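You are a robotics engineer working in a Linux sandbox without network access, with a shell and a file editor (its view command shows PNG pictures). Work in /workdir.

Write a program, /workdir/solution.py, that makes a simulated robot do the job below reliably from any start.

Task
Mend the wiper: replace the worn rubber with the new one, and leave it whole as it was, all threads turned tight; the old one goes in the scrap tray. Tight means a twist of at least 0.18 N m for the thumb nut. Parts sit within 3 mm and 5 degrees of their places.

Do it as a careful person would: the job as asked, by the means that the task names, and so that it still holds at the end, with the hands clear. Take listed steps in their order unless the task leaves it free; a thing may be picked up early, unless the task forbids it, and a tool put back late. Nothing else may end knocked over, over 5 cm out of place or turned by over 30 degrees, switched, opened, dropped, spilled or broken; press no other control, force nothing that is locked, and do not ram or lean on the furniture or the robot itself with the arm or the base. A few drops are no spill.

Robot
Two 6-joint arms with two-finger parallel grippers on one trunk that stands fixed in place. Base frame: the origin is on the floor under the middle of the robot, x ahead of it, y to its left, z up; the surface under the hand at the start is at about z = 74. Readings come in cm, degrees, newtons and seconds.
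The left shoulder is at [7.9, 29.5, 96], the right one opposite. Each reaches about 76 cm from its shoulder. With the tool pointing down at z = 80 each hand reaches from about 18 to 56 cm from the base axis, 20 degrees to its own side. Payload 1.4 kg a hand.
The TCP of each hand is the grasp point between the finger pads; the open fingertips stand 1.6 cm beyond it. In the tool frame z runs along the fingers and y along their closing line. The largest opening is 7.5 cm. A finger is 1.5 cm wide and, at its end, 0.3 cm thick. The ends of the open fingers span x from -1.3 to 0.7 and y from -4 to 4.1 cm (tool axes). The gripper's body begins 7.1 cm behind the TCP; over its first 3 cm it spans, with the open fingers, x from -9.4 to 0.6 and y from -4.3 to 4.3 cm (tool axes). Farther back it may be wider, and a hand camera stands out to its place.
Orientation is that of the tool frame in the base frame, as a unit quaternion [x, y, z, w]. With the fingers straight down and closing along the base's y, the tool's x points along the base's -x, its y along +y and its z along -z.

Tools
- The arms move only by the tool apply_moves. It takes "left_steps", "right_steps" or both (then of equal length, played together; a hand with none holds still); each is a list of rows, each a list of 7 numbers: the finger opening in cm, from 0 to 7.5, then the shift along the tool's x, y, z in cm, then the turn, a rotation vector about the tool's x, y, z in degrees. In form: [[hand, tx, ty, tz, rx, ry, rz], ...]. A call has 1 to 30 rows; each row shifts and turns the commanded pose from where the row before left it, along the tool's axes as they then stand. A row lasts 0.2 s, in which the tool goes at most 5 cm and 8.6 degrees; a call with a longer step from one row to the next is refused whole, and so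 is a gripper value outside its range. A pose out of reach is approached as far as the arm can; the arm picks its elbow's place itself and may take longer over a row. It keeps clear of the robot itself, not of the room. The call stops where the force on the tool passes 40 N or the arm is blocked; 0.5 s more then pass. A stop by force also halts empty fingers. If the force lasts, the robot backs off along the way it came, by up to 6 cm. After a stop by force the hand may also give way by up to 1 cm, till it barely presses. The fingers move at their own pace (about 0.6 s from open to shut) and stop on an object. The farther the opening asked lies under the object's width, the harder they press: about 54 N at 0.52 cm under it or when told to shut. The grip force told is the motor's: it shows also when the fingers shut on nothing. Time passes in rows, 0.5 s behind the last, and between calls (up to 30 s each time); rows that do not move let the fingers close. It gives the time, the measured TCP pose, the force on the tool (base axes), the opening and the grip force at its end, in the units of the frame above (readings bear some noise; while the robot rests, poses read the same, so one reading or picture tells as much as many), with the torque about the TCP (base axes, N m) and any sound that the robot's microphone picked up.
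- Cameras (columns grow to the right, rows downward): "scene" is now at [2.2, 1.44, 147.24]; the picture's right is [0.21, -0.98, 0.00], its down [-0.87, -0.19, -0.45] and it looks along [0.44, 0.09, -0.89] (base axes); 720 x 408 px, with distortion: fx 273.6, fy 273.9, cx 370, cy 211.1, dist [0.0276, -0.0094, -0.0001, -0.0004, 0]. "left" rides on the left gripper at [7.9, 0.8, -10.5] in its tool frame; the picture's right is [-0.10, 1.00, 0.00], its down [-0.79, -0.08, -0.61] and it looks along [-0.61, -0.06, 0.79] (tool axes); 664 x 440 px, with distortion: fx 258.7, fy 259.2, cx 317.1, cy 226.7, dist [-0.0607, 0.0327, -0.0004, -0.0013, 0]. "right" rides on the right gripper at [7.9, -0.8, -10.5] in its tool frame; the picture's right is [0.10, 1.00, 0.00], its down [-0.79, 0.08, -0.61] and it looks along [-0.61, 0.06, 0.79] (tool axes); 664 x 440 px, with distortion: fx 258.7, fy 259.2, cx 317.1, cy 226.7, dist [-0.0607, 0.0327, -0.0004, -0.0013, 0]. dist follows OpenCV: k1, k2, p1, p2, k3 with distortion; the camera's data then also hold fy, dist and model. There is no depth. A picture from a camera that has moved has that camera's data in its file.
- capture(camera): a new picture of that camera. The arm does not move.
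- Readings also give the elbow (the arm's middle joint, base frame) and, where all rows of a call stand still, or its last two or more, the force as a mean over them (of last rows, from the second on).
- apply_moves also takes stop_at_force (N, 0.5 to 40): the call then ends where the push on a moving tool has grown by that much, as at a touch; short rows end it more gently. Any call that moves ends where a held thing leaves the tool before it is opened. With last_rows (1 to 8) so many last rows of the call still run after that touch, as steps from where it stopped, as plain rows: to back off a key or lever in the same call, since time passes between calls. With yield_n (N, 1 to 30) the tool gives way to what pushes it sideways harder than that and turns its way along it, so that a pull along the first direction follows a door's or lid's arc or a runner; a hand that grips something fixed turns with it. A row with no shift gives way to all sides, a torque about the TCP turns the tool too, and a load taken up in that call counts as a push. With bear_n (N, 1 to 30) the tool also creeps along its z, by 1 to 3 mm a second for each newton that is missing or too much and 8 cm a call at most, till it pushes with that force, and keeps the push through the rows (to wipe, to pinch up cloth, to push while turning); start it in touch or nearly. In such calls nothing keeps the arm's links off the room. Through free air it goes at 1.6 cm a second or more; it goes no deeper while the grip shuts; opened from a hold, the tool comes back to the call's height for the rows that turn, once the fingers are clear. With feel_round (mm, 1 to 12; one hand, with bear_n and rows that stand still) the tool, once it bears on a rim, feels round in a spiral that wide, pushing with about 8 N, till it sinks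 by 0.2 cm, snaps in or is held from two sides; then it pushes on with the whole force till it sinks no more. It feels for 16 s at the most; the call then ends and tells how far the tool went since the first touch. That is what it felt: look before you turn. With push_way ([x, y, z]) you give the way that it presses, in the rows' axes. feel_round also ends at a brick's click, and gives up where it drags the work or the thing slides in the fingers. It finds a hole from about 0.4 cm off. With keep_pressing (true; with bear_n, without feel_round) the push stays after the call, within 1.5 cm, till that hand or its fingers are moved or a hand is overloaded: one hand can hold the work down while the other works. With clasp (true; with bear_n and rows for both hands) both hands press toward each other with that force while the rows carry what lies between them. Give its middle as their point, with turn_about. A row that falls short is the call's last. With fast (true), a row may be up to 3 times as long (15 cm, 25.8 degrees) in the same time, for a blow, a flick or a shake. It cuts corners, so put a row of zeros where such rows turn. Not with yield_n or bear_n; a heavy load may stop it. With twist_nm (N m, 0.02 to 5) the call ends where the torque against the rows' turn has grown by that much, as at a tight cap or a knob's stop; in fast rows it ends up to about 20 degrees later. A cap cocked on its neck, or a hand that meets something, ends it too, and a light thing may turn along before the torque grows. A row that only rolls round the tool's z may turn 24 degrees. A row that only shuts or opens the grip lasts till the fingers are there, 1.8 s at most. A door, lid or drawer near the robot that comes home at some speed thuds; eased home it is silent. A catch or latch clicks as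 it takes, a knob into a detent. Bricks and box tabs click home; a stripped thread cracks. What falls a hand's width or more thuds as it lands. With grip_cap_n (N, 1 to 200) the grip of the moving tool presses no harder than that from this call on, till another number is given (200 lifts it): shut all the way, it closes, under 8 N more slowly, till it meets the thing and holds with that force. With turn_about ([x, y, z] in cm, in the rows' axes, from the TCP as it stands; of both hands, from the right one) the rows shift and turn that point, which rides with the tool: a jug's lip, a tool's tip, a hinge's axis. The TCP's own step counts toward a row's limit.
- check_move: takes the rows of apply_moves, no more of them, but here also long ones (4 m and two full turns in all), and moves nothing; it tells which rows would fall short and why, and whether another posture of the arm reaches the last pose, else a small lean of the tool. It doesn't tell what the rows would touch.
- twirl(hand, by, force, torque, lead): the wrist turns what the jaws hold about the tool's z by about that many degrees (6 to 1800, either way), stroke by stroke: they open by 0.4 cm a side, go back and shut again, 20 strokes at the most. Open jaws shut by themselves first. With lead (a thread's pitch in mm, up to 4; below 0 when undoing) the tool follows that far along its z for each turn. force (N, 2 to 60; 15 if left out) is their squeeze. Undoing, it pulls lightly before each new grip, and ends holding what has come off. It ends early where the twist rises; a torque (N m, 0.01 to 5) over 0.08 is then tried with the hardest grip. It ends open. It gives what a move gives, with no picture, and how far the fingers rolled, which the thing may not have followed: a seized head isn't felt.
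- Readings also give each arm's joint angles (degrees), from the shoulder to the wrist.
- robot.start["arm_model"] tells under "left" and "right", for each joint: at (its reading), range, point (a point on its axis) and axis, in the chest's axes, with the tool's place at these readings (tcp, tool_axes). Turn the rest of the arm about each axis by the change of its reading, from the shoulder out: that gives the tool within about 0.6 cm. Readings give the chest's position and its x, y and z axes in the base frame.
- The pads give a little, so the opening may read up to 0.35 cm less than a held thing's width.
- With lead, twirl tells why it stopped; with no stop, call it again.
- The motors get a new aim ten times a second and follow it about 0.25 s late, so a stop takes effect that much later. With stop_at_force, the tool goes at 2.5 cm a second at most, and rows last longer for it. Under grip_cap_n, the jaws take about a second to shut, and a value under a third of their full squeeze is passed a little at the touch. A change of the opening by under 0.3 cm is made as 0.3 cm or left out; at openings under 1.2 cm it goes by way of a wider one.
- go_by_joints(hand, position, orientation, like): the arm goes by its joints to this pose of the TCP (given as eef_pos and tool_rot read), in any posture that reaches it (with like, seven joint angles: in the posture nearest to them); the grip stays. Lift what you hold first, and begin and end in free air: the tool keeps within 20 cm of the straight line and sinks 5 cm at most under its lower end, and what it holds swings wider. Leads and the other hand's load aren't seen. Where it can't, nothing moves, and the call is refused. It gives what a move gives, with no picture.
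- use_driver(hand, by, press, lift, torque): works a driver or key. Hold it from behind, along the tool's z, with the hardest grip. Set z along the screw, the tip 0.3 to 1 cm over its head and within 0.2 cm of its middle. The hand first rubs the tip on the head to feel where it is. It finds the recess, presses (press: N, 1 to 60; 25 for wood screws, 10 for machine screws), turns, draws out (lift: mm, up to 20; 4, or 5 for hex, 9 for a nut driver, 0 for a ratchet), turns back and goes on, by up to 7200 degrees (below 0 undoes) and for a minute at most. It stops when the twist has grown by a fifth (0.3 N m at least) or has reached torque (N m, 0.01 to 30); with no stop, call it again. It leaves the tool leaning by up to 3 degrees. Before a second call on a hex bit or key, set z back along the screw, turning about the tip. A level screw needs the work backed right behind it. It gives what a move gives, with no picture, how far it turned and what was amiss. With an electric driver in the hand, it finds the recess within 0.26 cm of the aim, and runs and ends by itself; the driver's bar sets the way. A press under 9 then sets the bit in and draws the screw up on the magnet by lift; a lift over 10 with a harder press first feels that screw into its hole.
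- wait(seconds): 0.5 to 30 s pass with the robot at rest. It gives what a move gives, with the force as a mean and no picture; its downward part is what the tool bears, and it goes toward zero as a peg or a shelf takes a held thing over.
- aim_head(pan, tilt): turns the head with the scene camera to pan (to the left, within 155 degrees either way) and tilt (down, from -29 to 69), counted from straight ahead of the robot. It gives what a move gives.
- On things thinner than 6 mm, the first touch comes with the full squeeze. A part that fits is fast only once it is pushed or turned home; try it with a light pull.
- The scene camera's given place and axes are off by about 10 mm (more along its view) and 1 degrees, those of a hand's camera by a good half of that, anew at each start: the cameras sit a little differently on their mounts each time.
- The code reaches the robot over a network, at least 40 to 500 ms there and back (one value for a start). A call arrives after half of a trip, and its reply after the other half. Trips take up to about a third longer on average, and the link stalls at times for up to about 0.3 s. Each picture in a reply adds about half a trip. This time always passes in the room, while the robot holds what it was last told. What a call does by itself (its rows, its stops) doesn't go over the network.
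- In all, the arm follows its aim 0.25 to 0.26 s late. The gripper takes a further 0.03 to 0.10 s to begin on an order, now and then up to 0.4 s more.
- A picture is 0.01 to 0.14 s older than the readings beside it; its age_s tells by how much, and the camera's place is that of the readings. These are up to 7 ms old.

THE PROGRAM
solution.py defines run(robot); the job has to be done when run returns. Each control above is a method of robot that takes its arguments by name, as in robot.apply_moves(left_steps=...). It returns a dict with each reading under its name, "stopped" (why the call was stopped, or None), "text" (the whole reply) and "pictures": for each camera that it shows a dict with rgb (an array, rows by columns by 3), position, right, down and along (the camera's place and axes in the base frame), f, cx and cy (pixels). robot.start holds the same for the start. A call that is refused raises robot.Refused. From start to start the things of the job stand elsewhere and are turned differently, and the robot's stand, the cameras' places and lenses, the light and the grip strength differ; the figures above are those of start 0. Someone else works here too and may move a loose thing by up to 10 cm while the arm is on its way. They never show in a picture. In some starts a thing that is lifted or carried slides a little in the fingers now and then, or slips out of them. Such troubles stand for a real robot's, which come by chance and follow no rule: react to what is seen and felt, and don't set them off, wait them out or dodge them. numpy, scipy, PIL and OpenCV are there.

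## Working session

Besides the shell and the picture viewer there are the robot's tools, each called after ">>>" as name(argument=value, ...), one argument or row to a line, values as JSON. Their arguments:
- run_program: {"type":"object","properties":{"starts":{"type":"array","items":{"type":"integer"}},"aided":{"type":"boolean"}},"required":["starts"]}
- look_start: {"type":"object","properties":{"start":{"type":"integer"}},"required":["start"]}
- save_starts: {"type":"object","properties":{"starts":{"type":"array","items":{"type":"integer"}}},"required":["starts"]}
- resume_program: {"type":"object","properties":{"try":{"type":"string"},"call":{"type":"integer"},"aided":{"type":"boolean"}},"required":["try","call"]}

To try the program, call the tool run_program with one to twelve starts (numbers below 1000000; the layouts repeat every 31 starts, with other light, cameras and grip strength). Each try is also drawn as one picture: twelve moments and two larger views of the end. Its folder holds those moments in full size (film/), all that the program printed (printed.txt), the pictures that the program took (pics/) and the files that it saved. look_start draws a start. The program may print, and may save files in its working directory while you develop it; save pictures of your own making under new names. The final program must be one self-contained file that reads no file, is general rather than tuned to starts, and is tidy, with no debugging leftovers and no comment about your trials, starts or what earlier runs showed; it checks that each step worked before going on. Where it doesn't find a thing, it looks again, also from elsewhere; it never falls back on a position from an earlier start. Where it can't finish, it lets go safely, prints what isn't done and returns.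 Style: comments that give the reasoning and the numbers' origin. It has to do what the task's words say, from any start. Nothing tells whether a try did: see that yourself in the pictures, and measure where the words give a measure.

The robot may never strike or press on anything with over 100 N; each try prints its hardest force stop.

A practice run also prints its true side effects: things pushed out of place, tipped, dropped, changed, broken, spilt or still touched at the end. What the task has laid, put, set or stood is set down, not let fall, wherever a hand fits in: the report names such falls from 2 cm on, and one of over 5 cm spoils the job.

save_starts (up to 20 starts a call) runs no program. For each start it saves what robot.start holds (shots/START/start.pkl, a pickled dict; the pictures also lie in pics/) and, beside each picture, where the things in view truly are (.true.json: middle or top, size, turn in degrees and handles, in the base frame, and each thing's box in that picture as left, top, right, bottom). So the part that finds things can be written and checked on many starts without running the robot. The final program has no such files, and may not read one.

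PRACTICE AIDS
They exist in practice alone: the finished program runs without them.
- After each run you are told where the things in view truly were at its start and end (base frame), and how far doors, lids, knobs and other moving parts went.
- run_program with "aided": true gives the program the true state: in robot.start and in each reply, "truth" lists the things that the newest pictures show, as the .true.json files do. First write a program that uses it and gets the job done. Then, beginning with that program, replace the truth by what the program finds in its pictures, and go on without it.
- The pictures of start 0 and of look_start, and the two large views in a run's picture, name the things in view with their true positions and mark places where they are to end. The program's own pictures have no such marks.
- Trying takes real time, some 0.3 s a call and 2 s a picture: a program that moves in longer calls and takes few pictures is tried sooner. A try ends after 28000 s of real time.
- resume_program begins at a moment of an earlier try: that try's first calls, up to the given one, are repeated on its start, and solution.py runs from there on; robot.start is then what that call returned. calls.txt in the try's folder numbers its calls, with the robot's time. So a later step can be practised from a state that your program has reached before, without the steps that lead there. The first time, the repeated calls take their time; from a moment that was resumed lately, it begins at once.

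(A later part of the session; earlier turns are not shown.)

```bash
cd /workdir; wc -l src/*.py; cat dev/build.py; cat dev/ed.py; cat dev/lint.py
```

```text
  103 src/p0_geometry.py
  247 src/p1_camera.py
  368 src/p2_things.py
  317 src/p3_arm.py
  462 src/p4_job.py
  438 src/p5_job.py
 1935 total
import glob,sys
src=''.join(open(f).read() for f in sorted(glob.glob('/workdir/src/p*.py')))
open('/workdir/dev/sol.py','w').write(src)
if len(sys.argv)>1:
    if sys.argv[1]=='final': open('/workdir/solution.py','w').write(src)
    else: open('/workdir/solution.py','w').write(src+"\n\nimport sys; sys.path.insert(0,'/workdir/dev')\n"+open('/workdir/dev/harness.py').read()+"\n\ndef run(robot):\n    devrun(robot,"+sys.argv[1]+")\n")
def sub(f,a,b,n=1):
    f=f if '/' in f else __import__('glob').glob('/workdir/src/'+f+'*')[0]
    s=open(f).read();assert s.count(a)>=1,('missing',a);assert n is None or s.count(a)==n,('count',s.count(a),a);open(f,'w').write(s.replace(a,b))
def between(f,a,b,new):
    f=f if '/' in f else __import__('glob').glob('/workdir/src/'+f+'*')[0]
    s=open(f).read();i=s.index(a);j=s.index(b,i+1) if b else len(s);open(f,'w').write(s[:i]+new+s[j:])
import ast,builtins,sys
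src=open(sys.argv[1] if len(sys.argv)>1 else '/workdir/dev/sol.py').read();t=ast.parse(src)
defs=set(dir(builtins));uses=[];attrs=set();used=[]
for n in ast.walk(t):
    if isinstance(n,(ast.FunctionDef,ast.ClassDef)): defs.add(n.name);attrs.add(n.name)
    elif isinstance(n,ast.arg): defs.add(n.arg)
    elif isinstance(n,ast.alias): defs.add(n.asname or n.name)
    elif isinstance(n,ast.ExceptHandler) and n.name: defs.add(n.name)
    elif isinstance(n,ast.Name):
        if isinstance(n.ctx,ast.Store): defs.add(n.id);attrs.add(n.id)
        else: uses.append(n.id)
    elif isinstance(n,ast.Attribute):
        if isinstance(n.ctx,ast.Store): attrs.add(n.attr)
        else: used.append((n.attr,getattr(n.value,'id',None)))
print('undefined',set(uses)-defs)
print('no attr',{a for a,b in used if b in('self','arm','thing','view','fit','job') and a not in attrs})
top=[n.name for n in ast.walk(t) if isinstance(n,(ast.FunctionDef,ast.ClassDef))]+[x.id for n in t.body if isinstance(n,ast.Assign) for x in ast.walk(n.targets[0]) if isinstance(x,ast.Name)]
print('unused',[n for n in top if n not in uses and n not in [a for a,_ in used] and not n.startswith('__')])
print('long',[i+1 for i,l in enumerate(src.split('\n')) if len(l)>110 and 'note(' not in l])
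```

```bash
cd /workdir; cat src/p0_geometry.py src/p1_camera.py
```

```text
"""Mend the wiper: swap its worn rubber for the new one and screw it together again.

Units are cm, degrees, N and N m. Poses are 4 x 4 matrices, in the base frame unless named
otherwise. The wiper's own frame lies on the table midway between its two studs: x runs along
the wiper, y points to its grip and z up. The rubbers and the clamp bar carry that same frame
with them, so a part is in its place when its pose equals the wiper's.
"""
import itertools

import cv2
import numpy as np
from scipy.optimize import least_squares
from scipy.spatial.transform import Rotation

TABLE = 74.0        # height of the table top, from the robot's description


class Stuck(Exception):
    """A step has gone wrong; the text says how."""


# ---------------------------------------------------------------------------------------------
# Poses
# ---------------------------------------------------------------------------------------------

def rotation(vector):
    """Rotation matrix of a rotation vector in degrees."""
    return cv2.Rodrigues(np.radians(np.asarray(vector, float)))[0]


def rotation_vector(R):
    return np.degrees(Rotation.from_matrix(R).as_rotvec())


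def frame(R=np.eye(3), p=(0, 0, 0)):
    T = np.eye(4)
    T[:3, :3], T[:3, 3] = R, p
    return T


def shift(x=0, y=0, z=0):
    return frame(p=(x, y, z))


def turn(x=0, y=0, z=0):
    return frame(rotation((x, y, z)))


def inverse(T):
    return frame(T[:3, :3].T, -T[:3, :3].T @ T[:3, 3])


def apply(T, points):
    return np.asarray(points, float) @ T[:3, :3].T + T[:3, 3]


def from_vector(x):
    """Pose of six numbers: a shift and a rotation vector."""
    return frame(rotation(x[3:]), x[:3])


def to_vector(T):
    return np.r_[T[:3, 3], rotation_vector(T[:3, :3])]


def gap(A, B):
    """Shift and turn, in base axes, that lead from pose A to pose B."""
    return np.r_[B[:3, 3] - A[:3, 3], rotation_vector(B[:3, :3] @ A[:3, :3].T)]


def moved(A, g):
    """Pose A after the shift and turn g, in base axes."""
    return frame(rotation(g[3:]) @ A[:3, :3], A[:3, 3] + g[:3])


def raised(T, dz):
    return shift(z=dz) @ T


def wrap(angle):
    return (angle + 180) % 360 - 180


def yaw_of(T):
    """Heading of a pose, read from its y axis; for a tool that is the closing line."""
    return np.degrees(np.arctan2(-T[0, 1], T[1, 1]))


def lying(p, yaw):
    return frame(rotation((0, 0, yaw)), p)


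def levelled(T):
    return lying(T[:3, 3], yaw_of(T))


def down(p, yaw, pitch=0, lean=0):
    """Tool pose with the fingers down. At yaw 0 the camera is on the robot's side of them.

    Pitch tips the tool about its closing line (below 0 the fingers point away from the camera,
    which gains reach); lean tips it sideways.
    """
    return lying(p, yaw) @ turn(y=180) @ turn(x=lean) @ turn(y=pitch)


# ---------------------------------------------------------------------------------------------
# Pictures, and fitting the edges of a known shape to them
# ---------------------------------------------------------------------------------------------

class View:
    """A picture with its camera's lens and pose."""

    def __init__(self, picture, camera=None):
        self.image = picture["rgb"].astype(np.float32)
        axes = np.array([picture["right"], picture["down"], picture["along"]]).T
        told = frame(Rotation.from_matrix(axes).as_matrix(), picture["position"])
        self.camera = told if camera is None else camera
        self.focal = np.array([picture["f"], picture.get("fy", picture["f"])])
        self.centre = np.array([picture["cx"], picture["cy"]])
        self.distortion = np.array(picture.get("dist", np.zeros(5)), float)
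        self.usable = np.zeros(self.image.shape[:2], bool)
        self.usable[4:-4, 4:-4] = True

    def pixels(self, pose, points):
        """Pixels of points given in the frame `pose`; those far out of sight land outside."""
        return self.through_lens(apply(inverse(self.camera) @ pose, points))

    def through_lens(self, points):
        x, y = np.moveaxis(points[..., :2] / np.maximum(points[..., 2:], 0.01), -1, 0)
        k1, k2, p1, p2, k3 = self.distortion
        r = np.minimum(x * x + y * y, 3.0)      # the lens's polynomial ends with the picture
        return np.stack([x * k + 2 * p1 * x * y + p2 * (r + 2 * x * x),
                         y * k + p1 * (r + 2 * y * y) + 2 * p2 * x * y], -1) * self.focal + self.centre

    def shows(self, uv):
        height, width = self.usable.shape
        return self.usable[np.clip(uv[..., 1], 0, height - 1).astype(int),
                           np.clip(uv[..., 0], 0, width - 1).astype(int)]

    def hide(self, pose, box):
        """Leave out the pixels that a box at this pose covers."""
        points = list(itertools.product(np.linspace(*box[:, 0], 12), *box.T[1:]))
        outline = cv2.convexHull(self.pixels(pose, points).round().astype(np.int32))
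        mask = cv2.fillConvexPoly(np.zeros(self.usable.shape, np.uint8), outline, 1)
        self.usable &= cv2.dilate(mask, np.ones((9, 9), np.uint8)) == 0

    def sample(self, uv, image=None):
        uv = np.clip(uv, -10, 5000).astype(np.float32)
        return cv2.remap(self.image if image is None else image, uv[..., 0], uv[..., 1],
                         cv2.INTER_CUBIC, borderMode=cv2.BORDER_REPLICATE)

    def crossings(self, uv, normal, reach, colour):
        """Along each normal, where the image falls most steeply in the given colour.

        A colour of zeros takes any change. Returns the offsets in pixels, and which were found.
        """
        s = np.arange(-reach - 1, reach + 1.01, 0.5)
        across, along = s[None, :, None] * normal[:, None], normal[:, None, ::-1] * [-1, 1]
        profile = sum(self.sample(uv[:, None] + across + k * along) for k in (-1, 0, 1)) / 3
        change, s = (profile[:, :-3] - profile[:, 3:]) / 1.5, (s[:-3] + s[3:]) / 2
        colour = np.broadcast_to(colour, (len(uv), 3))
        slope = np.where(colour.any(1)[:, None], np.einsum("ijk,ik->ij", change, colour),
                         np.linalg.norm(change, axis=2) / np.sqrt(3))
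        inner = slope[:, 1:-1]
        peak = (inner >= slope[:, :-2]) & (inner > slope[:, 2:]) & (inner > 0)
        merit = np.sqrt(np.where(peak, inner, 0)) * np.exp(-0.5 * (s[1:-1] / reach) ** 2)
        k, i = merit.argmax(1) + 1, np.arange(len(uv))
        before, at, after = slope[i, k - 1], slope[i, k], slope[i, k + 1]
        offset = s[k] + 0.25 * (before - after) / np.minimum(before - 2 * at + after, -1e-6)
        return offset, peak.any(1) & (at > 3)       # 3 levels a pixel stand clear of the grain


# An edge is a row of 13 numbers: a point, the edge's direction, the direction that leads off the
# thing, the colour in which the thing stands out from what lies beside it, and the number of the
# loose part that it belongs to (0 for none).
PLAY = (0.08, 0.08, 0.6)     # how far a loose part lies off in x, y and yaw: its holes' clearance


def segment(a, b, outward, colour, spacing=1.0):
    a, b = np.array(a, float), np.array(b, float)
    n = max(2, int(np.linalg.norm(b - a) / spacing))
    points = a + ((np.arange(n) + 0.5) / n)[:, None] * (b - a)
    return np.c_[points, np.tile(np.r_[b - a, outward, colour, 0], (n, 1))]


def circle(centre, radius, colour, n):
    angle = np.arange(n) * 2 * np.pi / n
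    c, s, zero = np.cos(angle), np.sin(angle), np.zeros(n)
    return np.c_[centre + radius * np.c_[c, s, zero], -s, c, zero, c, s, zero,
                 np.tile(colour, (n, 1)), zero]


def loose(edges, part):
    return np.c_[edges[:, :12], np.full(len(edges), part)]


def with_play(edges, play):
    """The edges with the two loose parts shifted and turned by these six numbers."""
    x, y, yaw = np.r_[0, 0, 0, play].reshape(3, 3)[edges[:, 12].astype(int)].T
    edges = edges.copy()
    edges[:, :2] += np.c_[x, y] + np.radians(yaw)[:, None] * edges[:, 1::-1] * [-1, 1]
    return edges


def top_edges(box, colour):
    (x0, y0, _), (x1, y1, z) = box
    return np.vstack([segment((x0, y0, z), (x1, y0, z), (0, -1, 0), colour),
                      segment((x0, y1, z), (x1, y1, z), (0, 1, 0), colour),
                      segment((x0, y0, z), (x0, y1, z), (-1, 0, 0), colour, 0.3),
                      segment((x1, y0, z), (x1, y1, z), (1, 0, 0), colour, 0.3)])


def silhouette(box, eye, colour):
    """The edges of a box that part a face turned to the eye from one turned away."""
    edges = []
    for i, sj, sk in itertools.product(range(3), (0, 1), (0, 1)):
        j, k = (i + 1) % 3, (i + 2) % 3
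        a, outward = box[0].copy(), np.zeros(3)
        a[j], a[k], outward[j], outward[k] = box[sj, j], box[sk, k], 2 * sj - 1, 2 * sk - 1
        b = a.copy()
        b[i] = box[1, i]
        facing = (eye - a) * outward > 0
        if facing[j] != facing[k]:
            edges.append(segment(a, b, outward, colour, 1.0 if i == 0 else 0.3))
    return np.vstack(edges)


def unhidden(edges, eye, boxes):
    """The edges that none of the boxes hides from the eye."""
    for box in boxes:
        ray = eye - edges[:, :3]
        t = (box[:, None] - edges[:, :3]) / np.where(np.abs(ray) < 1e-9, 1e-9, ray)
        enter, leave = t.min(0).max(1), t.max(0).min(1)
        edges = edges[~((leave > enter + 1e-4) & (leave > 0.01) & (enter < 1))]
    return edges


def projected(view, pose, edges):
    """Pixels of the edge points, and there the unit normals that lead off the thing."""
    uv = view.pixels(pose, edges[:, :3])
    along = view.pixels(pose, edges[:, :3] + 1e-3 * edges[:, 3:6]) - uv
    off = view.pixels(pose, edges[:, :3] + 1e-2 * edges[:, 6:9]) - uv
    normal = along[:, ::-1] * [1, -1] / (np.linalg.norm(along, axis=1)[:, None] + 1e-12)
    return uv, normal * np.where((normal * off).sum(1) < 0, -1, 1)[:, None]


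class Fit:
    """The pose at which a shape's edges fall on the edges in a view.

    `shape(eye)` gives the edges to be seen from an eye in the shape's frame, `spread` how far
    the pose may lie from the guess (shift and turn, in its own axes). `share` is the part of the
    edge points that found their edge.
    """

    def __init__(self, view, shape, guess, spread, reaches=(8, 6, 4, 3, 2, 2, 1.5), begin=(0, 0, 0)):
        def pixels(x):
            return view.pixels(guess @ from_vector(x[:6]), with_play(edges, x[6:])[:, :3])

        x, prior = np.r_[begin, np.zeros(9)], np.diag(1 / np.r_[spread, PLAY, PLAY] ** 2)
        self.pose, self.share, self.merit = guess, 0.0, 0.0
        self.count, self.play = 0, np.zeros(6)   #DEV
        for reach in reaches:
            pose = guess @ from_vector(x[:6])
            edges = shape((inverse(pose) @ view.camera)[:3, 3])
            edges = edges[view.shows(pixels(x))]
            if len(edges) < 8:
                return
            uv, normal = projected(view, pose, with_play(edges, x[6:]))
            J = np.array([((pixels(x + d) - uv) * normal).sum(1) / 1e-3 for d in 1e-3 * np.eye(12)]).T
            offset, found = view.crossings(uv, normal, reach, edges[:, 9:12])
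            step, scale = np.zeros(12), max(0.4, reach / 4)
            for _ in range(4):      # neighbouring points err together, so each counts as 1.4 px off
                weight = found / (1 + ((offset - J @ step) / scale) ** 2) / max(1.4, scale) ** 2
                certainty = J.T @ (J * weight[:, None]) + prior
                step = np.linalg.solve(certainty, J.T @ (weight * offset) - prior @ x)
            x += step
        good = found & (np.abs(offset - J @ step) < 0.8)
        self.pose, self.covariance = guess @ from_vector(x[:6]), np.linalg.inv(certainty)[:6, :6]
        self.share, self.merit = good.mean(), good.mean() * good.sum()
        self.count, self.play = good.sum(), x[6:]   #DEV


def best_fit(view, shape, guess, spread):
    """Long edges draw a fit in sideways but not lengthwise, so begin it anew at steps that way."""
    fits = [Fit(view, shape, guess, spread)]
    if 0.25 < fits[0].share < 0.88:
        change = inverse(guess) @ fits[0].pose
        aligned = guess @ lying(change[:3, 3] * [1, 1, 0], yaw_of(change))
        fits += [Fit(view, shape, aligned @ shift(x), spread) for x in np.arange(-3, 3.1, 0.5)]
    return max(fits, key=lambda fit: fit.merit)


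def scan(view, shape, guess, span, swing):
    """Of level poses round the guess, the one at which the shape's edges meet most contrast."""
    edges = shape((inverse(guess) @ view.camera)[:3, 3])
    light = cv2.GaussianBlur(np.log(view.image.mean(2) + 10), (0, 0), 1.0)
    steps, best = np.arange(-span, span + 0.01, 0.05 + span / 50), (-1, guess)
    shifts = np.array(list(itertools.product(steps, steps, [0])))
    for yaw in np.arange(-swing, swing + 0.01, 0.5 + swing / 20):
        pose = guess @ turn(z=yaw)
        normal, uv = projected(view, pose, edges)[1], view.pixels(pose, edges[:, :3] + shifts[:, None])
        contrast = np.abs(view.sample(uv + normal, light) - view.sample(uv - normal, light))
        score = (np.sqrt(np.minimum(contrast, 0.15)) * view.shows(uv)).sum(1)
        if score.max() > best[0]:
            best = (score.max(), pose @ shift(*shifts[score.argmax()]))
    return best[1]


# A finger's outline as the hand's camera sees it, measured in its pictures: tool axes, with y
# counted from the finger's pad.
FINGER = np.array([[-3.985, 0.172, -2.331], [-1.758, 0.02, 0.128], [-0.465, 0.013, 1.537],
                   [0.544, 0.022, 1.565], [0.637, 0.265, 1.556], [0.623, 0.763, -1.161],
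                   [0.62, 2.295, -4.808]])


def hand_outline(view, mount, width):
    """The pixels that the gripper itself covers, with a margin."""
    mask, to_camera = np.zeros(view.usable.shape, np.uint8), inverse(mount)
    finger = np.vstack([[-8, 0, -4], FINGER, [0.6, 3, -6.5]]) + [0, width / 2, 0]
    finger = np.vstack([finger, [0.6, 0, -6.5], [-8, 0, -6.5]])
    for side in (1, -1):
        uv = view.through_lens(apply(to_camera, finger * [1, side, 1]))
        cv2.fillPoly(mask, [uv.round().astype(np.int32)], 1)
    mask[int(view.through_lens(apply(to_camera, [0.6, 0, -5.8]))[1]):] = 1
    return cv2.dilate(mask, np.ones((7, 7), np.uint8)) > 0


def fit_mount(picture, mount, width):
    """The camera's true pose on the hand, from where it sees the fingers; and the fit's share."""
    view, edges = View(picture, mount), []
    for side in (1, -1):
        outline = (FINGER + [0, width / 2, 0]) * [1, side, 1]
        for a, b, n in zip(outline[:-1], outline[1:], (10, 6, 4, 2, 8, 10)):
            points = a + np.linspace(0.15, 0.85, n)[:, None] * (b - a)
            outward = side * np.cross(b - a, a - mount[:3, 3])
            edges.append(np.c_[points, np.tile(np.r_[b - a, outward, DARKER, 0], (n, 1))])
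    edges = np.vstack(edges)
    edges[:, :3] = apply(inverse(mount), edges[:, :3])
    edges[:, 3:6], edges[:, 6:9] = edges[:, 3:6] @ mount[:3, :3], edges[:, 6:9] @ mount[:3, :3]

    # The camera may sit 5 mm off, which is many pixels: first try shifts all round.
    light = cv2.GaussianBlur(np.log(view.image.max(2) + 10), (0, 0), 1.5)
    side_way = np.arange(-2, 2.01, 0.12)
    shifts = np.array(list(itertools.product(side_way, side_way, np.arange(-2.4, 2.41, 0.3))))
    normal, uv = projected(view, mount, edges)[1], view.through_lens(edges[:, :3] + shifts[:, None])
    step = view.sample(uv + 2.5 * normal, light) - view.sample(uv - 2.5 * normal, light)
    begin = shifts[np.clip(step, -0.3, 0.5).mean(1).argmax()]
    fit = Fit(view, lambda eye: edges, mount, (1, 1, 2, 1.4, 1.4, 1.4), (5, 3, 3, 2, 2, 1.5), begin)
    return mount @ inverse(fit.pose) @ mount, fit.share
```

```bash
cd /workdir; cat src/p2_things.py
```

```text
# ---------------------------------------------------------------------------------------------
# The things of the job
# ---------------------------------------------------------------------------------------------

# Sizes in the wiper's frame, measured in the pictures; a box is its two opposite corners.
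RUBBER = np.array([[-11, -3.2, 0.6], [11, 1.3, 1.5]])
BAR = np.array([[-11, -1.09, 1.5], [11, 1.09, 2.5]])
PLATE = np.array([[-11, -1.6, 0], [11, 3.7, 0.6]])
GRIP = np.array([[-11, 3.7, 0], [11, 7.6, 3.0]])
WHOLE = np.array([[-11, -3.2, 0], [11, 7.6, 4.0]])
TRAY = np.array([[-13, -5, 0], [13, 5, 2.2]])
BOARD = np.array([[-12.5, -7, 0], [12.5, 7, 0.6]])
NUT = np.array([[-1.25, -1.25, 0], [1.25, 1.25, 1.5]])  # in its own frame
NUT_HEAD, NUT_NECK = (0.53, 1.5), 0.63                  # heights of its head; radius under that
NUT_MIDDLE = np.array([0, 0, np.mean(NUT_HEAD)])
STUDS = (-6, 6)
STUD_TOP, STUD_RADIUS = 3.6, 0.29
TRAY_FLOOR = 0.4

# Weights of red, green and blue in which each thing stands out from what lies beside it.
ORANGE, GREEN, YELLOW = np.array([1, 0, -1]), np.array([-1, 1, 0]), np.array([0.3, 0.7, -1])
NAVY, DARKER, ANY = np.array([-1, 0, 0.6]), -np.ones(3) / 3, np.zeros(3)


def drum_edges(eye, radius, heights, colour):
    """The outline of a cylinder on the z axis."""
    near, far = (circle((0, 0, z), radius, colour, int(20 * radius) // 2 * 2)
                 for z in sorted(heights, key=lambda z: abs(z - eye[2])))
    facing = ((eye - near[:, :3]) * near[:, 6:9]).sum(1) > 0
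    edges = [near[~facing], far[facing]]
    if np.linalg.norm(eye[:2]) > abs(eye[2] - near[0, 2]):
        side = np.r_[-eye[1], eye[0], 0] / np.linalg.norm(eye[:2])
        edges += [segment(*(radius * s + [0, 0, z] for z in heights), s, colour, 0.3) for s in (side, -side)]
    return np.vstack(edges)


def nut_edges(eye, colour, foot=np.zeros(3)):
    """The outline of a nut's head, of as much of its neck as shows, and of its bore."""
    eye = eye - foot
    neck = drum_edges(eye, NUT_NECK, (0, NUT_HEAD[0]), ANY)
    ray = eye - neck[:, :3]
    on_head = neck[:, :2] + ray[:, :2] * (NUT_HEAD[0] - neck[:, 2:3]) / ray[:, 2:]
    stands_out = np.linalg.norm(on_head, axis=1) > NUT[1, 0] + 0.15
    neck[stands_out, 9:12] = colour
    edges = [drum_edges(eye, NUT[1, 0], NUT_HEAD, colour), neck[stands_out | (eye[2] < NUT_HEAD[0])]]
    if abs(eye[2] - NUT_MIDDLE[2]) > 0.35 * np.linalg.norm(eye[:2]):
        edges.append(circle((0, 0, NUT[int(eye[2] > 0), 2]), 0.3, -YELLOW, 8))
    return np.vstack(edges) + np.r_[foot, np.zeros(10)]


def stud_edges(eye, u, foot):
    """The outline of a stud from the height `foot` up. Bare steel may be light or dark."""
    toward = eye[:2] - [u, 0]
    side = np.r_[-toward[1], toward[0], 0] / (np.linalg.norm(toward) + 1e-9)
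    rim = circle((u, 0, STUD_TOP - 0.05), STUD_RADIUS, ANY, 14)
    return np.vstack([rim[rim[:, 6:8] @ toward < 0]] + [
        segment([u, 0, foot] + STUD_RADIUS * s, [u, 0, STUD_TOP] + STUD_RADIUS * s, s, ANY, 0.25)
        for s in (side, -side)])


def hole_edges(box, radius, colour):
    return np.vstack([circle((u, 0, box[1, 2]), radius, colour, 16) for u in STUDS])


class Thing:
    """Something on the table: its box, its colour, and where it was last seen."""
    lopsided = False        # whether it differs from itself turned half round
    tumbled = False         # whether it lies on another side than its foot

    def __init__(self, name, box, colour):
        self.name, self.box, self.colour, self.pose = name, box, colour, None
        self.fallen = False     # it may lie aslant, or on top of something

    @property
    def corners(self):
        return list(itertools.product(*self.box.T))

    @property
    def width(self):
        return np.ptp(self.box[:, 1])

    @property
    def middle(self):
        return apply(self.pose, self.box.mean(0))

    @property
    def patches(self):
        return [(self.colour, self.box)]

    @property
    def face(self):
        """Height of the coloured face over the table."""
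        return self.box[1, 2] - self.box[0, 2]

    def gripped(self, width):
        """Its shape in jaws that read this width."""
        return self.shape

    def on_table(self, p, yaw):
        return lying((p[0], p[1], TABLE - self.box[0, 2]), yaw)

    def laid(self, pose):
        return self.on_table(pose[:2, 3], yaw_of(pose))

    def yaws(self, around, span, step):
        """The headings that a search has to try."""
        return around + np.arange(-span, span + 1, step)

    def likenesses(self, pose):
        """The poses that look like this one in a map of colours."""
        return [pose] + [self.reversed(pose)] * self.lopsided

    def seen_at(self, pose, eye):
        """Note a sighting; it may show that a fallen thing lies flat on the table after all."""
        self.pose = pose
        if self.fallen and np.abs(gap(pose, self.laid(pose)) / [1, 1, 0.45, 5, 5, 1]).max() < 1:
            self.fallen, self.pose = False, self.laid(pose)

    def fitting_grasp(self, arm):
        """Square across the middle with the fingertips level with the underside, and turned so
        that the arm can hold it over the wiper at the work place."""
        return down((0, self.box.mean(0)[1], self.box[0, 2] + FINGERTIP), 0 if arm.side > 0 else 180)

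    def reversed(self, pose):
        """The pose that fills the same box the other way round."""
        middle = self.box.mean(0)[1]
        return pose @ shift(y=middle) @ turn(z=180) @ shift(y=-middle)


class Rubber(Thing):
    lopsided = True

    def __init__(self, name, colour, contrast):
        super().__init__(name, RUBBER, colour)
        self.contrast = contrast

    def shape(self, eye):
        return np.vstack([self.outline(eye), hole_edges(RUBBER, 0.35, -self.contrast)])

    def gripped(self, width):
        """Rubber gives in the jaws: it narrows to their reading and the 0.07 cm that the pads give."""
        def shape(eye):
            edges, middle = self.shape(eye), RUBBER.mean(0)[1]
            edges[:, 1] = middle + (edges[:, 1] - middle) * (width + 0.07) / np.ptp(RUBBER[:, 1])
            return edges
        return shape

    def outline(self, eye):
        """The new rubber's sides are as green as its top; the worn one's are nearly black."""
        if self.colour == "green":
            return silhouette(RUBBER, eye, self.contrast)
        return top_edges(RUBBER, self.contrast)


class Bar(Thing):
    def __init__(self):
        super().__init__("clamp bar", BAR, "navy")

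    def shape(self, eye):
        # Against the light its top turns pale, so its edges may go either way.
        return np.vstack([silhouette(BAR, eye, ANY), hole_edges(BAR, 0.385, ANY)])


class Nut(Thing):
    """Its frame stays level even when it tumbles; `axis` then tells where its top points."""

    def __init__(self):
        super().__init__("thumb nut", NUT, "brass")
        self.axis = np.array([0, 0, 1])

    @property
    def tumbled(self):
        return self.axis[2] < 0.94      # its tilt is seen to 10 degrees; leaning on its head it has 42

    def shape(self, eye):
        return nut_edges(eye, YELLOW)

    def gripped(self, width):
        """Brass mirrors: between the dark fingers it may be lighter or darker than what is behind."""
        return lambda eye: nut_edges(eye, ANY)

    def yaws(self, around, span, step):
        return [around]

    def likenesses(self, pose):
        ways = [(0, 0), (0, 180), *itertools.product(range(0, 360, 45), (45, 90, 135))]
        return [pose @ lying(NUT_MIDDLE, yaw) @ turn(y=tilt) @ shift(*-NUT_MIDDLE) for yaw, tilt in ways]

    def seen_at(self, pose, eye):
        """Its size tells how far off it is only to a centimetre. Unless it is well over the
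        table, it is where the line of sight meets the height at which it would lie there."""
        middle, level = apply(pose, NUT_MIDDLE), levelled(self.pose)
        self.axis = pose[:3, 2] @ level[:3, :3]
        self.fallen = self.fallen or self.tumbled
        height = self.lying_height(level)
        if self.fallen and middle[2] < height + 0.7:
            middle = eye + (middle - eye) * (eye[2] - height) / (eye[2] - middle[2])
            self.fallen = self.tumbled
        self.pose = frame(level[:3, :3], middle - NUT_MIDDLE)

    def lying_height(self, pose):
        """The height of its head's middle when it is on the table, turned like this pose."""
        up = pose[2, :3] @ self.axis
        rims = [(NUT_NECK, 0), (NUT[1, 0], NUT_HEAD[0]), (NUT[1, 0], NUT_HEAD[1])]
        return TABLE + max(np.sqrt(abs(1 - up ** 2)) * radius + up * (NUT_MIDDLE[2] - z) for radius, z in rims)

    def righting_pitch(self, held):
        """The tool's pitch at which it is upright, if it is held so."""
        x, _, z = held[:3, :3] @ self.axis
        return np.degrees(np.arctan2(x, -z))

    def fitting_grasp(self, arm):
        return down((0, 0, FINGERTIP), 0)


class Tray(Thing):
    def __init__(self):
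        super().__init__("scrap tray", TRAY, "red")

    def shape(self, eye):
        return silhouette(TRAY, eye, np.array([1, -1, 0]))


class Wiper(Thing):
    """The handle with whatever is on it; `nuts` tells how far over the bar each nut sits."""

    def __init__(self, rubber):
        super().__init__("wiper", WHOLE, None)
        self.rubber, self.bar, self.nuts = rubber, True, {u: 0.0 for u in STUDS}

    @property
    def patches(self):
        if not self.bar:
            return self.rubber.patches if self.rubber else []
        lip = np.array([RUBBER[0], [RUBBER[1, 0], BAR[0, 1], RUBBER[1, 2]]])
        return [(self.rubber.colour, lip), ("navy or brass", BAR)]

    @property
    def face(self):
        return 2.0 if self.bar else RUBBER[1, 2]

    def add(self, strip):
        self.bar, self.rubber = (True, self.rubber) if isinstance(strip, Bar) else (False, strip)

    def remove(self, strip):
        self.bar, self.rubber = False, self.rubber if isinstance(strip, Bar) else None

    def has_in_gap(self, thing):
        x, y, _ = apply(inverse(self.pose), thing.middle)
        return abs(x) < BAR[1, 0] and BAR[1, 1] < y < GRIP[0, 1]

    def yaws(self, around, span, step):
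        """Without the bar its colours look the same turned half round."""
        return super().yaws(around, span if self.bar else min(span, 60), step)

    def shape(self, eye):
        feet = [np.array([u, 0, BAR[1, 2] + lift]) for u, lift in self.nuts.items()]
        if self.rubber is None:
            edges = np.vstack([top_edges(PLATE, ANY)] + [stud_edges(eye, u, PLATE[1, 2]) for u in STUDS])
            return unhidden(edges[edges[:, 1] < PLATE[1, 1] - 0.2], eye, [GRIP])
        slack = self.rubber.colour == "green" or len(self.nuts) < 2     # once opened, the strips have play
        edges = loose(self.rubber.outline(eye), slack)
        if self.bar:
            # Behind the bar, 2 mm of rubber lie in its shade: unless hidden, they make the outline.
            bar = silhouette(BAR, eye, NAVY - GREEN * (self.rubber.colour == "green"))
            back = silhouette(RUBBER, eye, DARKER)
            back = unhidden(back[back[:, 1] > RUBBER[1, 1] - 0.01], eye, [BAR])
            if len(back) > 10:
                bar = bar[bar[:, 1] < BAR[1, 1] - 0.01]
            edges = np.vstack([edges[edges[:, 1] < BAR[0, 1] - 0.2], loose(back, slack), loose(bar, 2 * slack)])
        edges = unhidden(edges, eye, [GRIP] + [BAR] * self.bar + [NUT + foot for foot in feet])
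        top = BAR[1, 2] if self.bar else RUBBER[1, 2]
        return np.vstack([edges] + [nut_edges(eye, ANY, foot) for foot in feet]
                         + [stud_edges(eye, u, top) for u in STUDS if u not in self.nuts])


def clearance(box, poses, others):
    """For a box at each of the poses, its distance to the nearest of the other things."""
    (x0, y0, _), (x1, y1, _) = box
    points = [(x, y, 0) for x in np.linspace(x0, x1, 2 + int((x1 - x0) / 2))
              for y in np.linspace(y0, y1, 2 + int((y1 - y0) / 2))]
    points, least = np.array([apply(pose, points) for pose in poses]), np.full(len(poses), np.inf)
    for other in others:
        local = apply(inverse(levelled(other.pose)), points)[..., :2]
        beyond = np.maximum(other.box[0, :2] - local, local - other.box[1, :2])
        distance = np.linalg.norm(np.maximum(beyond, 0), axis=-1) + np.minimum(beyond.max(-1), 0)
        least = np.minimum(least, distance.min(1))
    return least


# --- searching the table from above ---

CELL = 0.25
PLAN_X = np.arange(14, 76, CELL)        # ends before the leaflet, whose drawings have the same colours
PLAN_Y = np.arange(-56, 56, CELL)


def ramp(value, low, high):
    return np.clip((value - low) / (high - low), 0, 1)


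class Plan:
    """A view redrawn from straight above at one height, as maps of how much each cell has of
    each thing's colour. Colours count relative to the table's, which cancels light and tint."""

    def __init__(self, view, height):
        x, y = np.meshgrid(PLAN_X, PLAN_Y, indexing="ij")
        uv = view.pixels(np.eye(4), np.stack([x, y, np.full_like(x, TABLE + height)], -1))
        self.seen = view.shows(uv)
        level = np.log(np.maximum(view.sample(uv, cv2.GaussianBlur(view.image, (0, 0), 0.7)), 0) + 6)
        maps = np.stack([level[..., 0] - level[..., 1], level[..., 2] - level[..., 1], level[..., 1]], -1)
        plain = self.seen & (np.abs(maps[..., :2]).max(-1) < 0.25)
        if plain.sum() > 100:
            plain &= maps[..., 2] > np.percentile(maps[plain, 2], 70) - 0.5
            maps -= np.median(maps[plain], axis=0)
        red, blue, light = np.moveaxis(maps, -1, 0)     # logarithms: red and blue over green, green
        self.light = light
        self.colours = {
            "green": ramp(-red, 0.2, 0.45),
            "red": ramp(red, 0.45, 0.7) * ramp(blue + 0.5 * red, 0.0, 0.2),
            "orange": ramp(red, 0.2, 0.34) * ramp(-blue - 0.4 * red, 0.0, 0.12),
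            "brass": ramp(-blue - 1.3 * np.abs(red), 0.15, 0.4),
            "navy": ramp(-light, 0.2, 0.5) * ramp(blue - red, 0.06, 0.18) * ramp(red, -0.3, -0.2),
        }
        self.colours["navy or brass"] = np.maximum(self.colours["navy"], self.colours["brass"])
        wood = ramp(red, 0.05, 0.11) * ramp(-blue, 0.1, 0.18) * ramp(-red, -0.32, -0.24)
        self.colours["wood or green"] = np.maximum(wood, self.colours["green"])

    def near_edge(self):
        """The x at which the table ends towards the robot: there the whole row turns dark."""
        rows = np.median(self.light[:, np.abs(PLAN_Y) < 30], axis=1)
        steps = np.flatnonzero((rows[4:] - rows[:-4] > 0.2) & (PLAN_X[4:] < 30))
        return PLAN_X[steps.max() + 2] if len(steps) else PLAN_X[0]

    def search(self, patches, yaws, near=None, avoid=()):
        """Best place for a pattern of (colour, box) patches: its score (1 at best), x and y, yaw.

        A patch gains where it covers its colour, and loses where it covers another or where its
        colour goes on beyond it. What is out of sight counts neither way. With `near`, only
        places count that a thing may have been moved to from there.
        """
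        half = int((max(np.abs(box[:, :2]).max() for _, box in patches) * 1.15 + 1.5) / CELL)
        grid = np.stack(np.meshgrid(*[np.arange(-half, half + 1) * CELL] * 2, indexing="ij"), -1)
        allowed = np.ones(self.seen.shape, bool) if near is None else \
            np.hypot(PLAN_X[:, None] - near[0], PLAN_Y - near[1]) < 15
        for place in avoid:
            allowed &= np.hypot(PLAN_X[:, None] - place[0], PLAN_Y - place[1]) > 4.5
        best = (-1.0, (0, 0), 0)
        for yaw in yaws:
            local, score, area = grid @ rotation((0, 0, yaw))[:2, :2], 0, 0
            for colour, box in patches:
                beyond = np.maximum(box[0, :2] - local, local - box[1, :2]).max(-1)
                inside, around = ramp(-beyond, -CELL / 2, CELL / 2), (beyond > 0.3) & (beyond < 1.3)
                has = (self.colours[colour] * self.seen).astype(np.float32)
                score = score + self.correlate(has, 1.4 * inside - 0.5 * around) \
                    - self.correlate(self.seen, 0.4 * inside)
                area += inside.sum()
            i, j = np.unravel_index(np.where(allowed, score, -np.inf).argmax(), score.shape)
            if score[i, j] / area > best[0]:
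                best = (score[i, j] / area, (PLAN_X[i], PLAN_Y[j]), yaw)
        return best

    @staticmethod
    def correlate(image, kernel):
        return cv2.filter2D(image.astype(np.float32), -1, kernel.astype(np.float32),
                            borderType=cv2.BORDER_CONSTANT)
```

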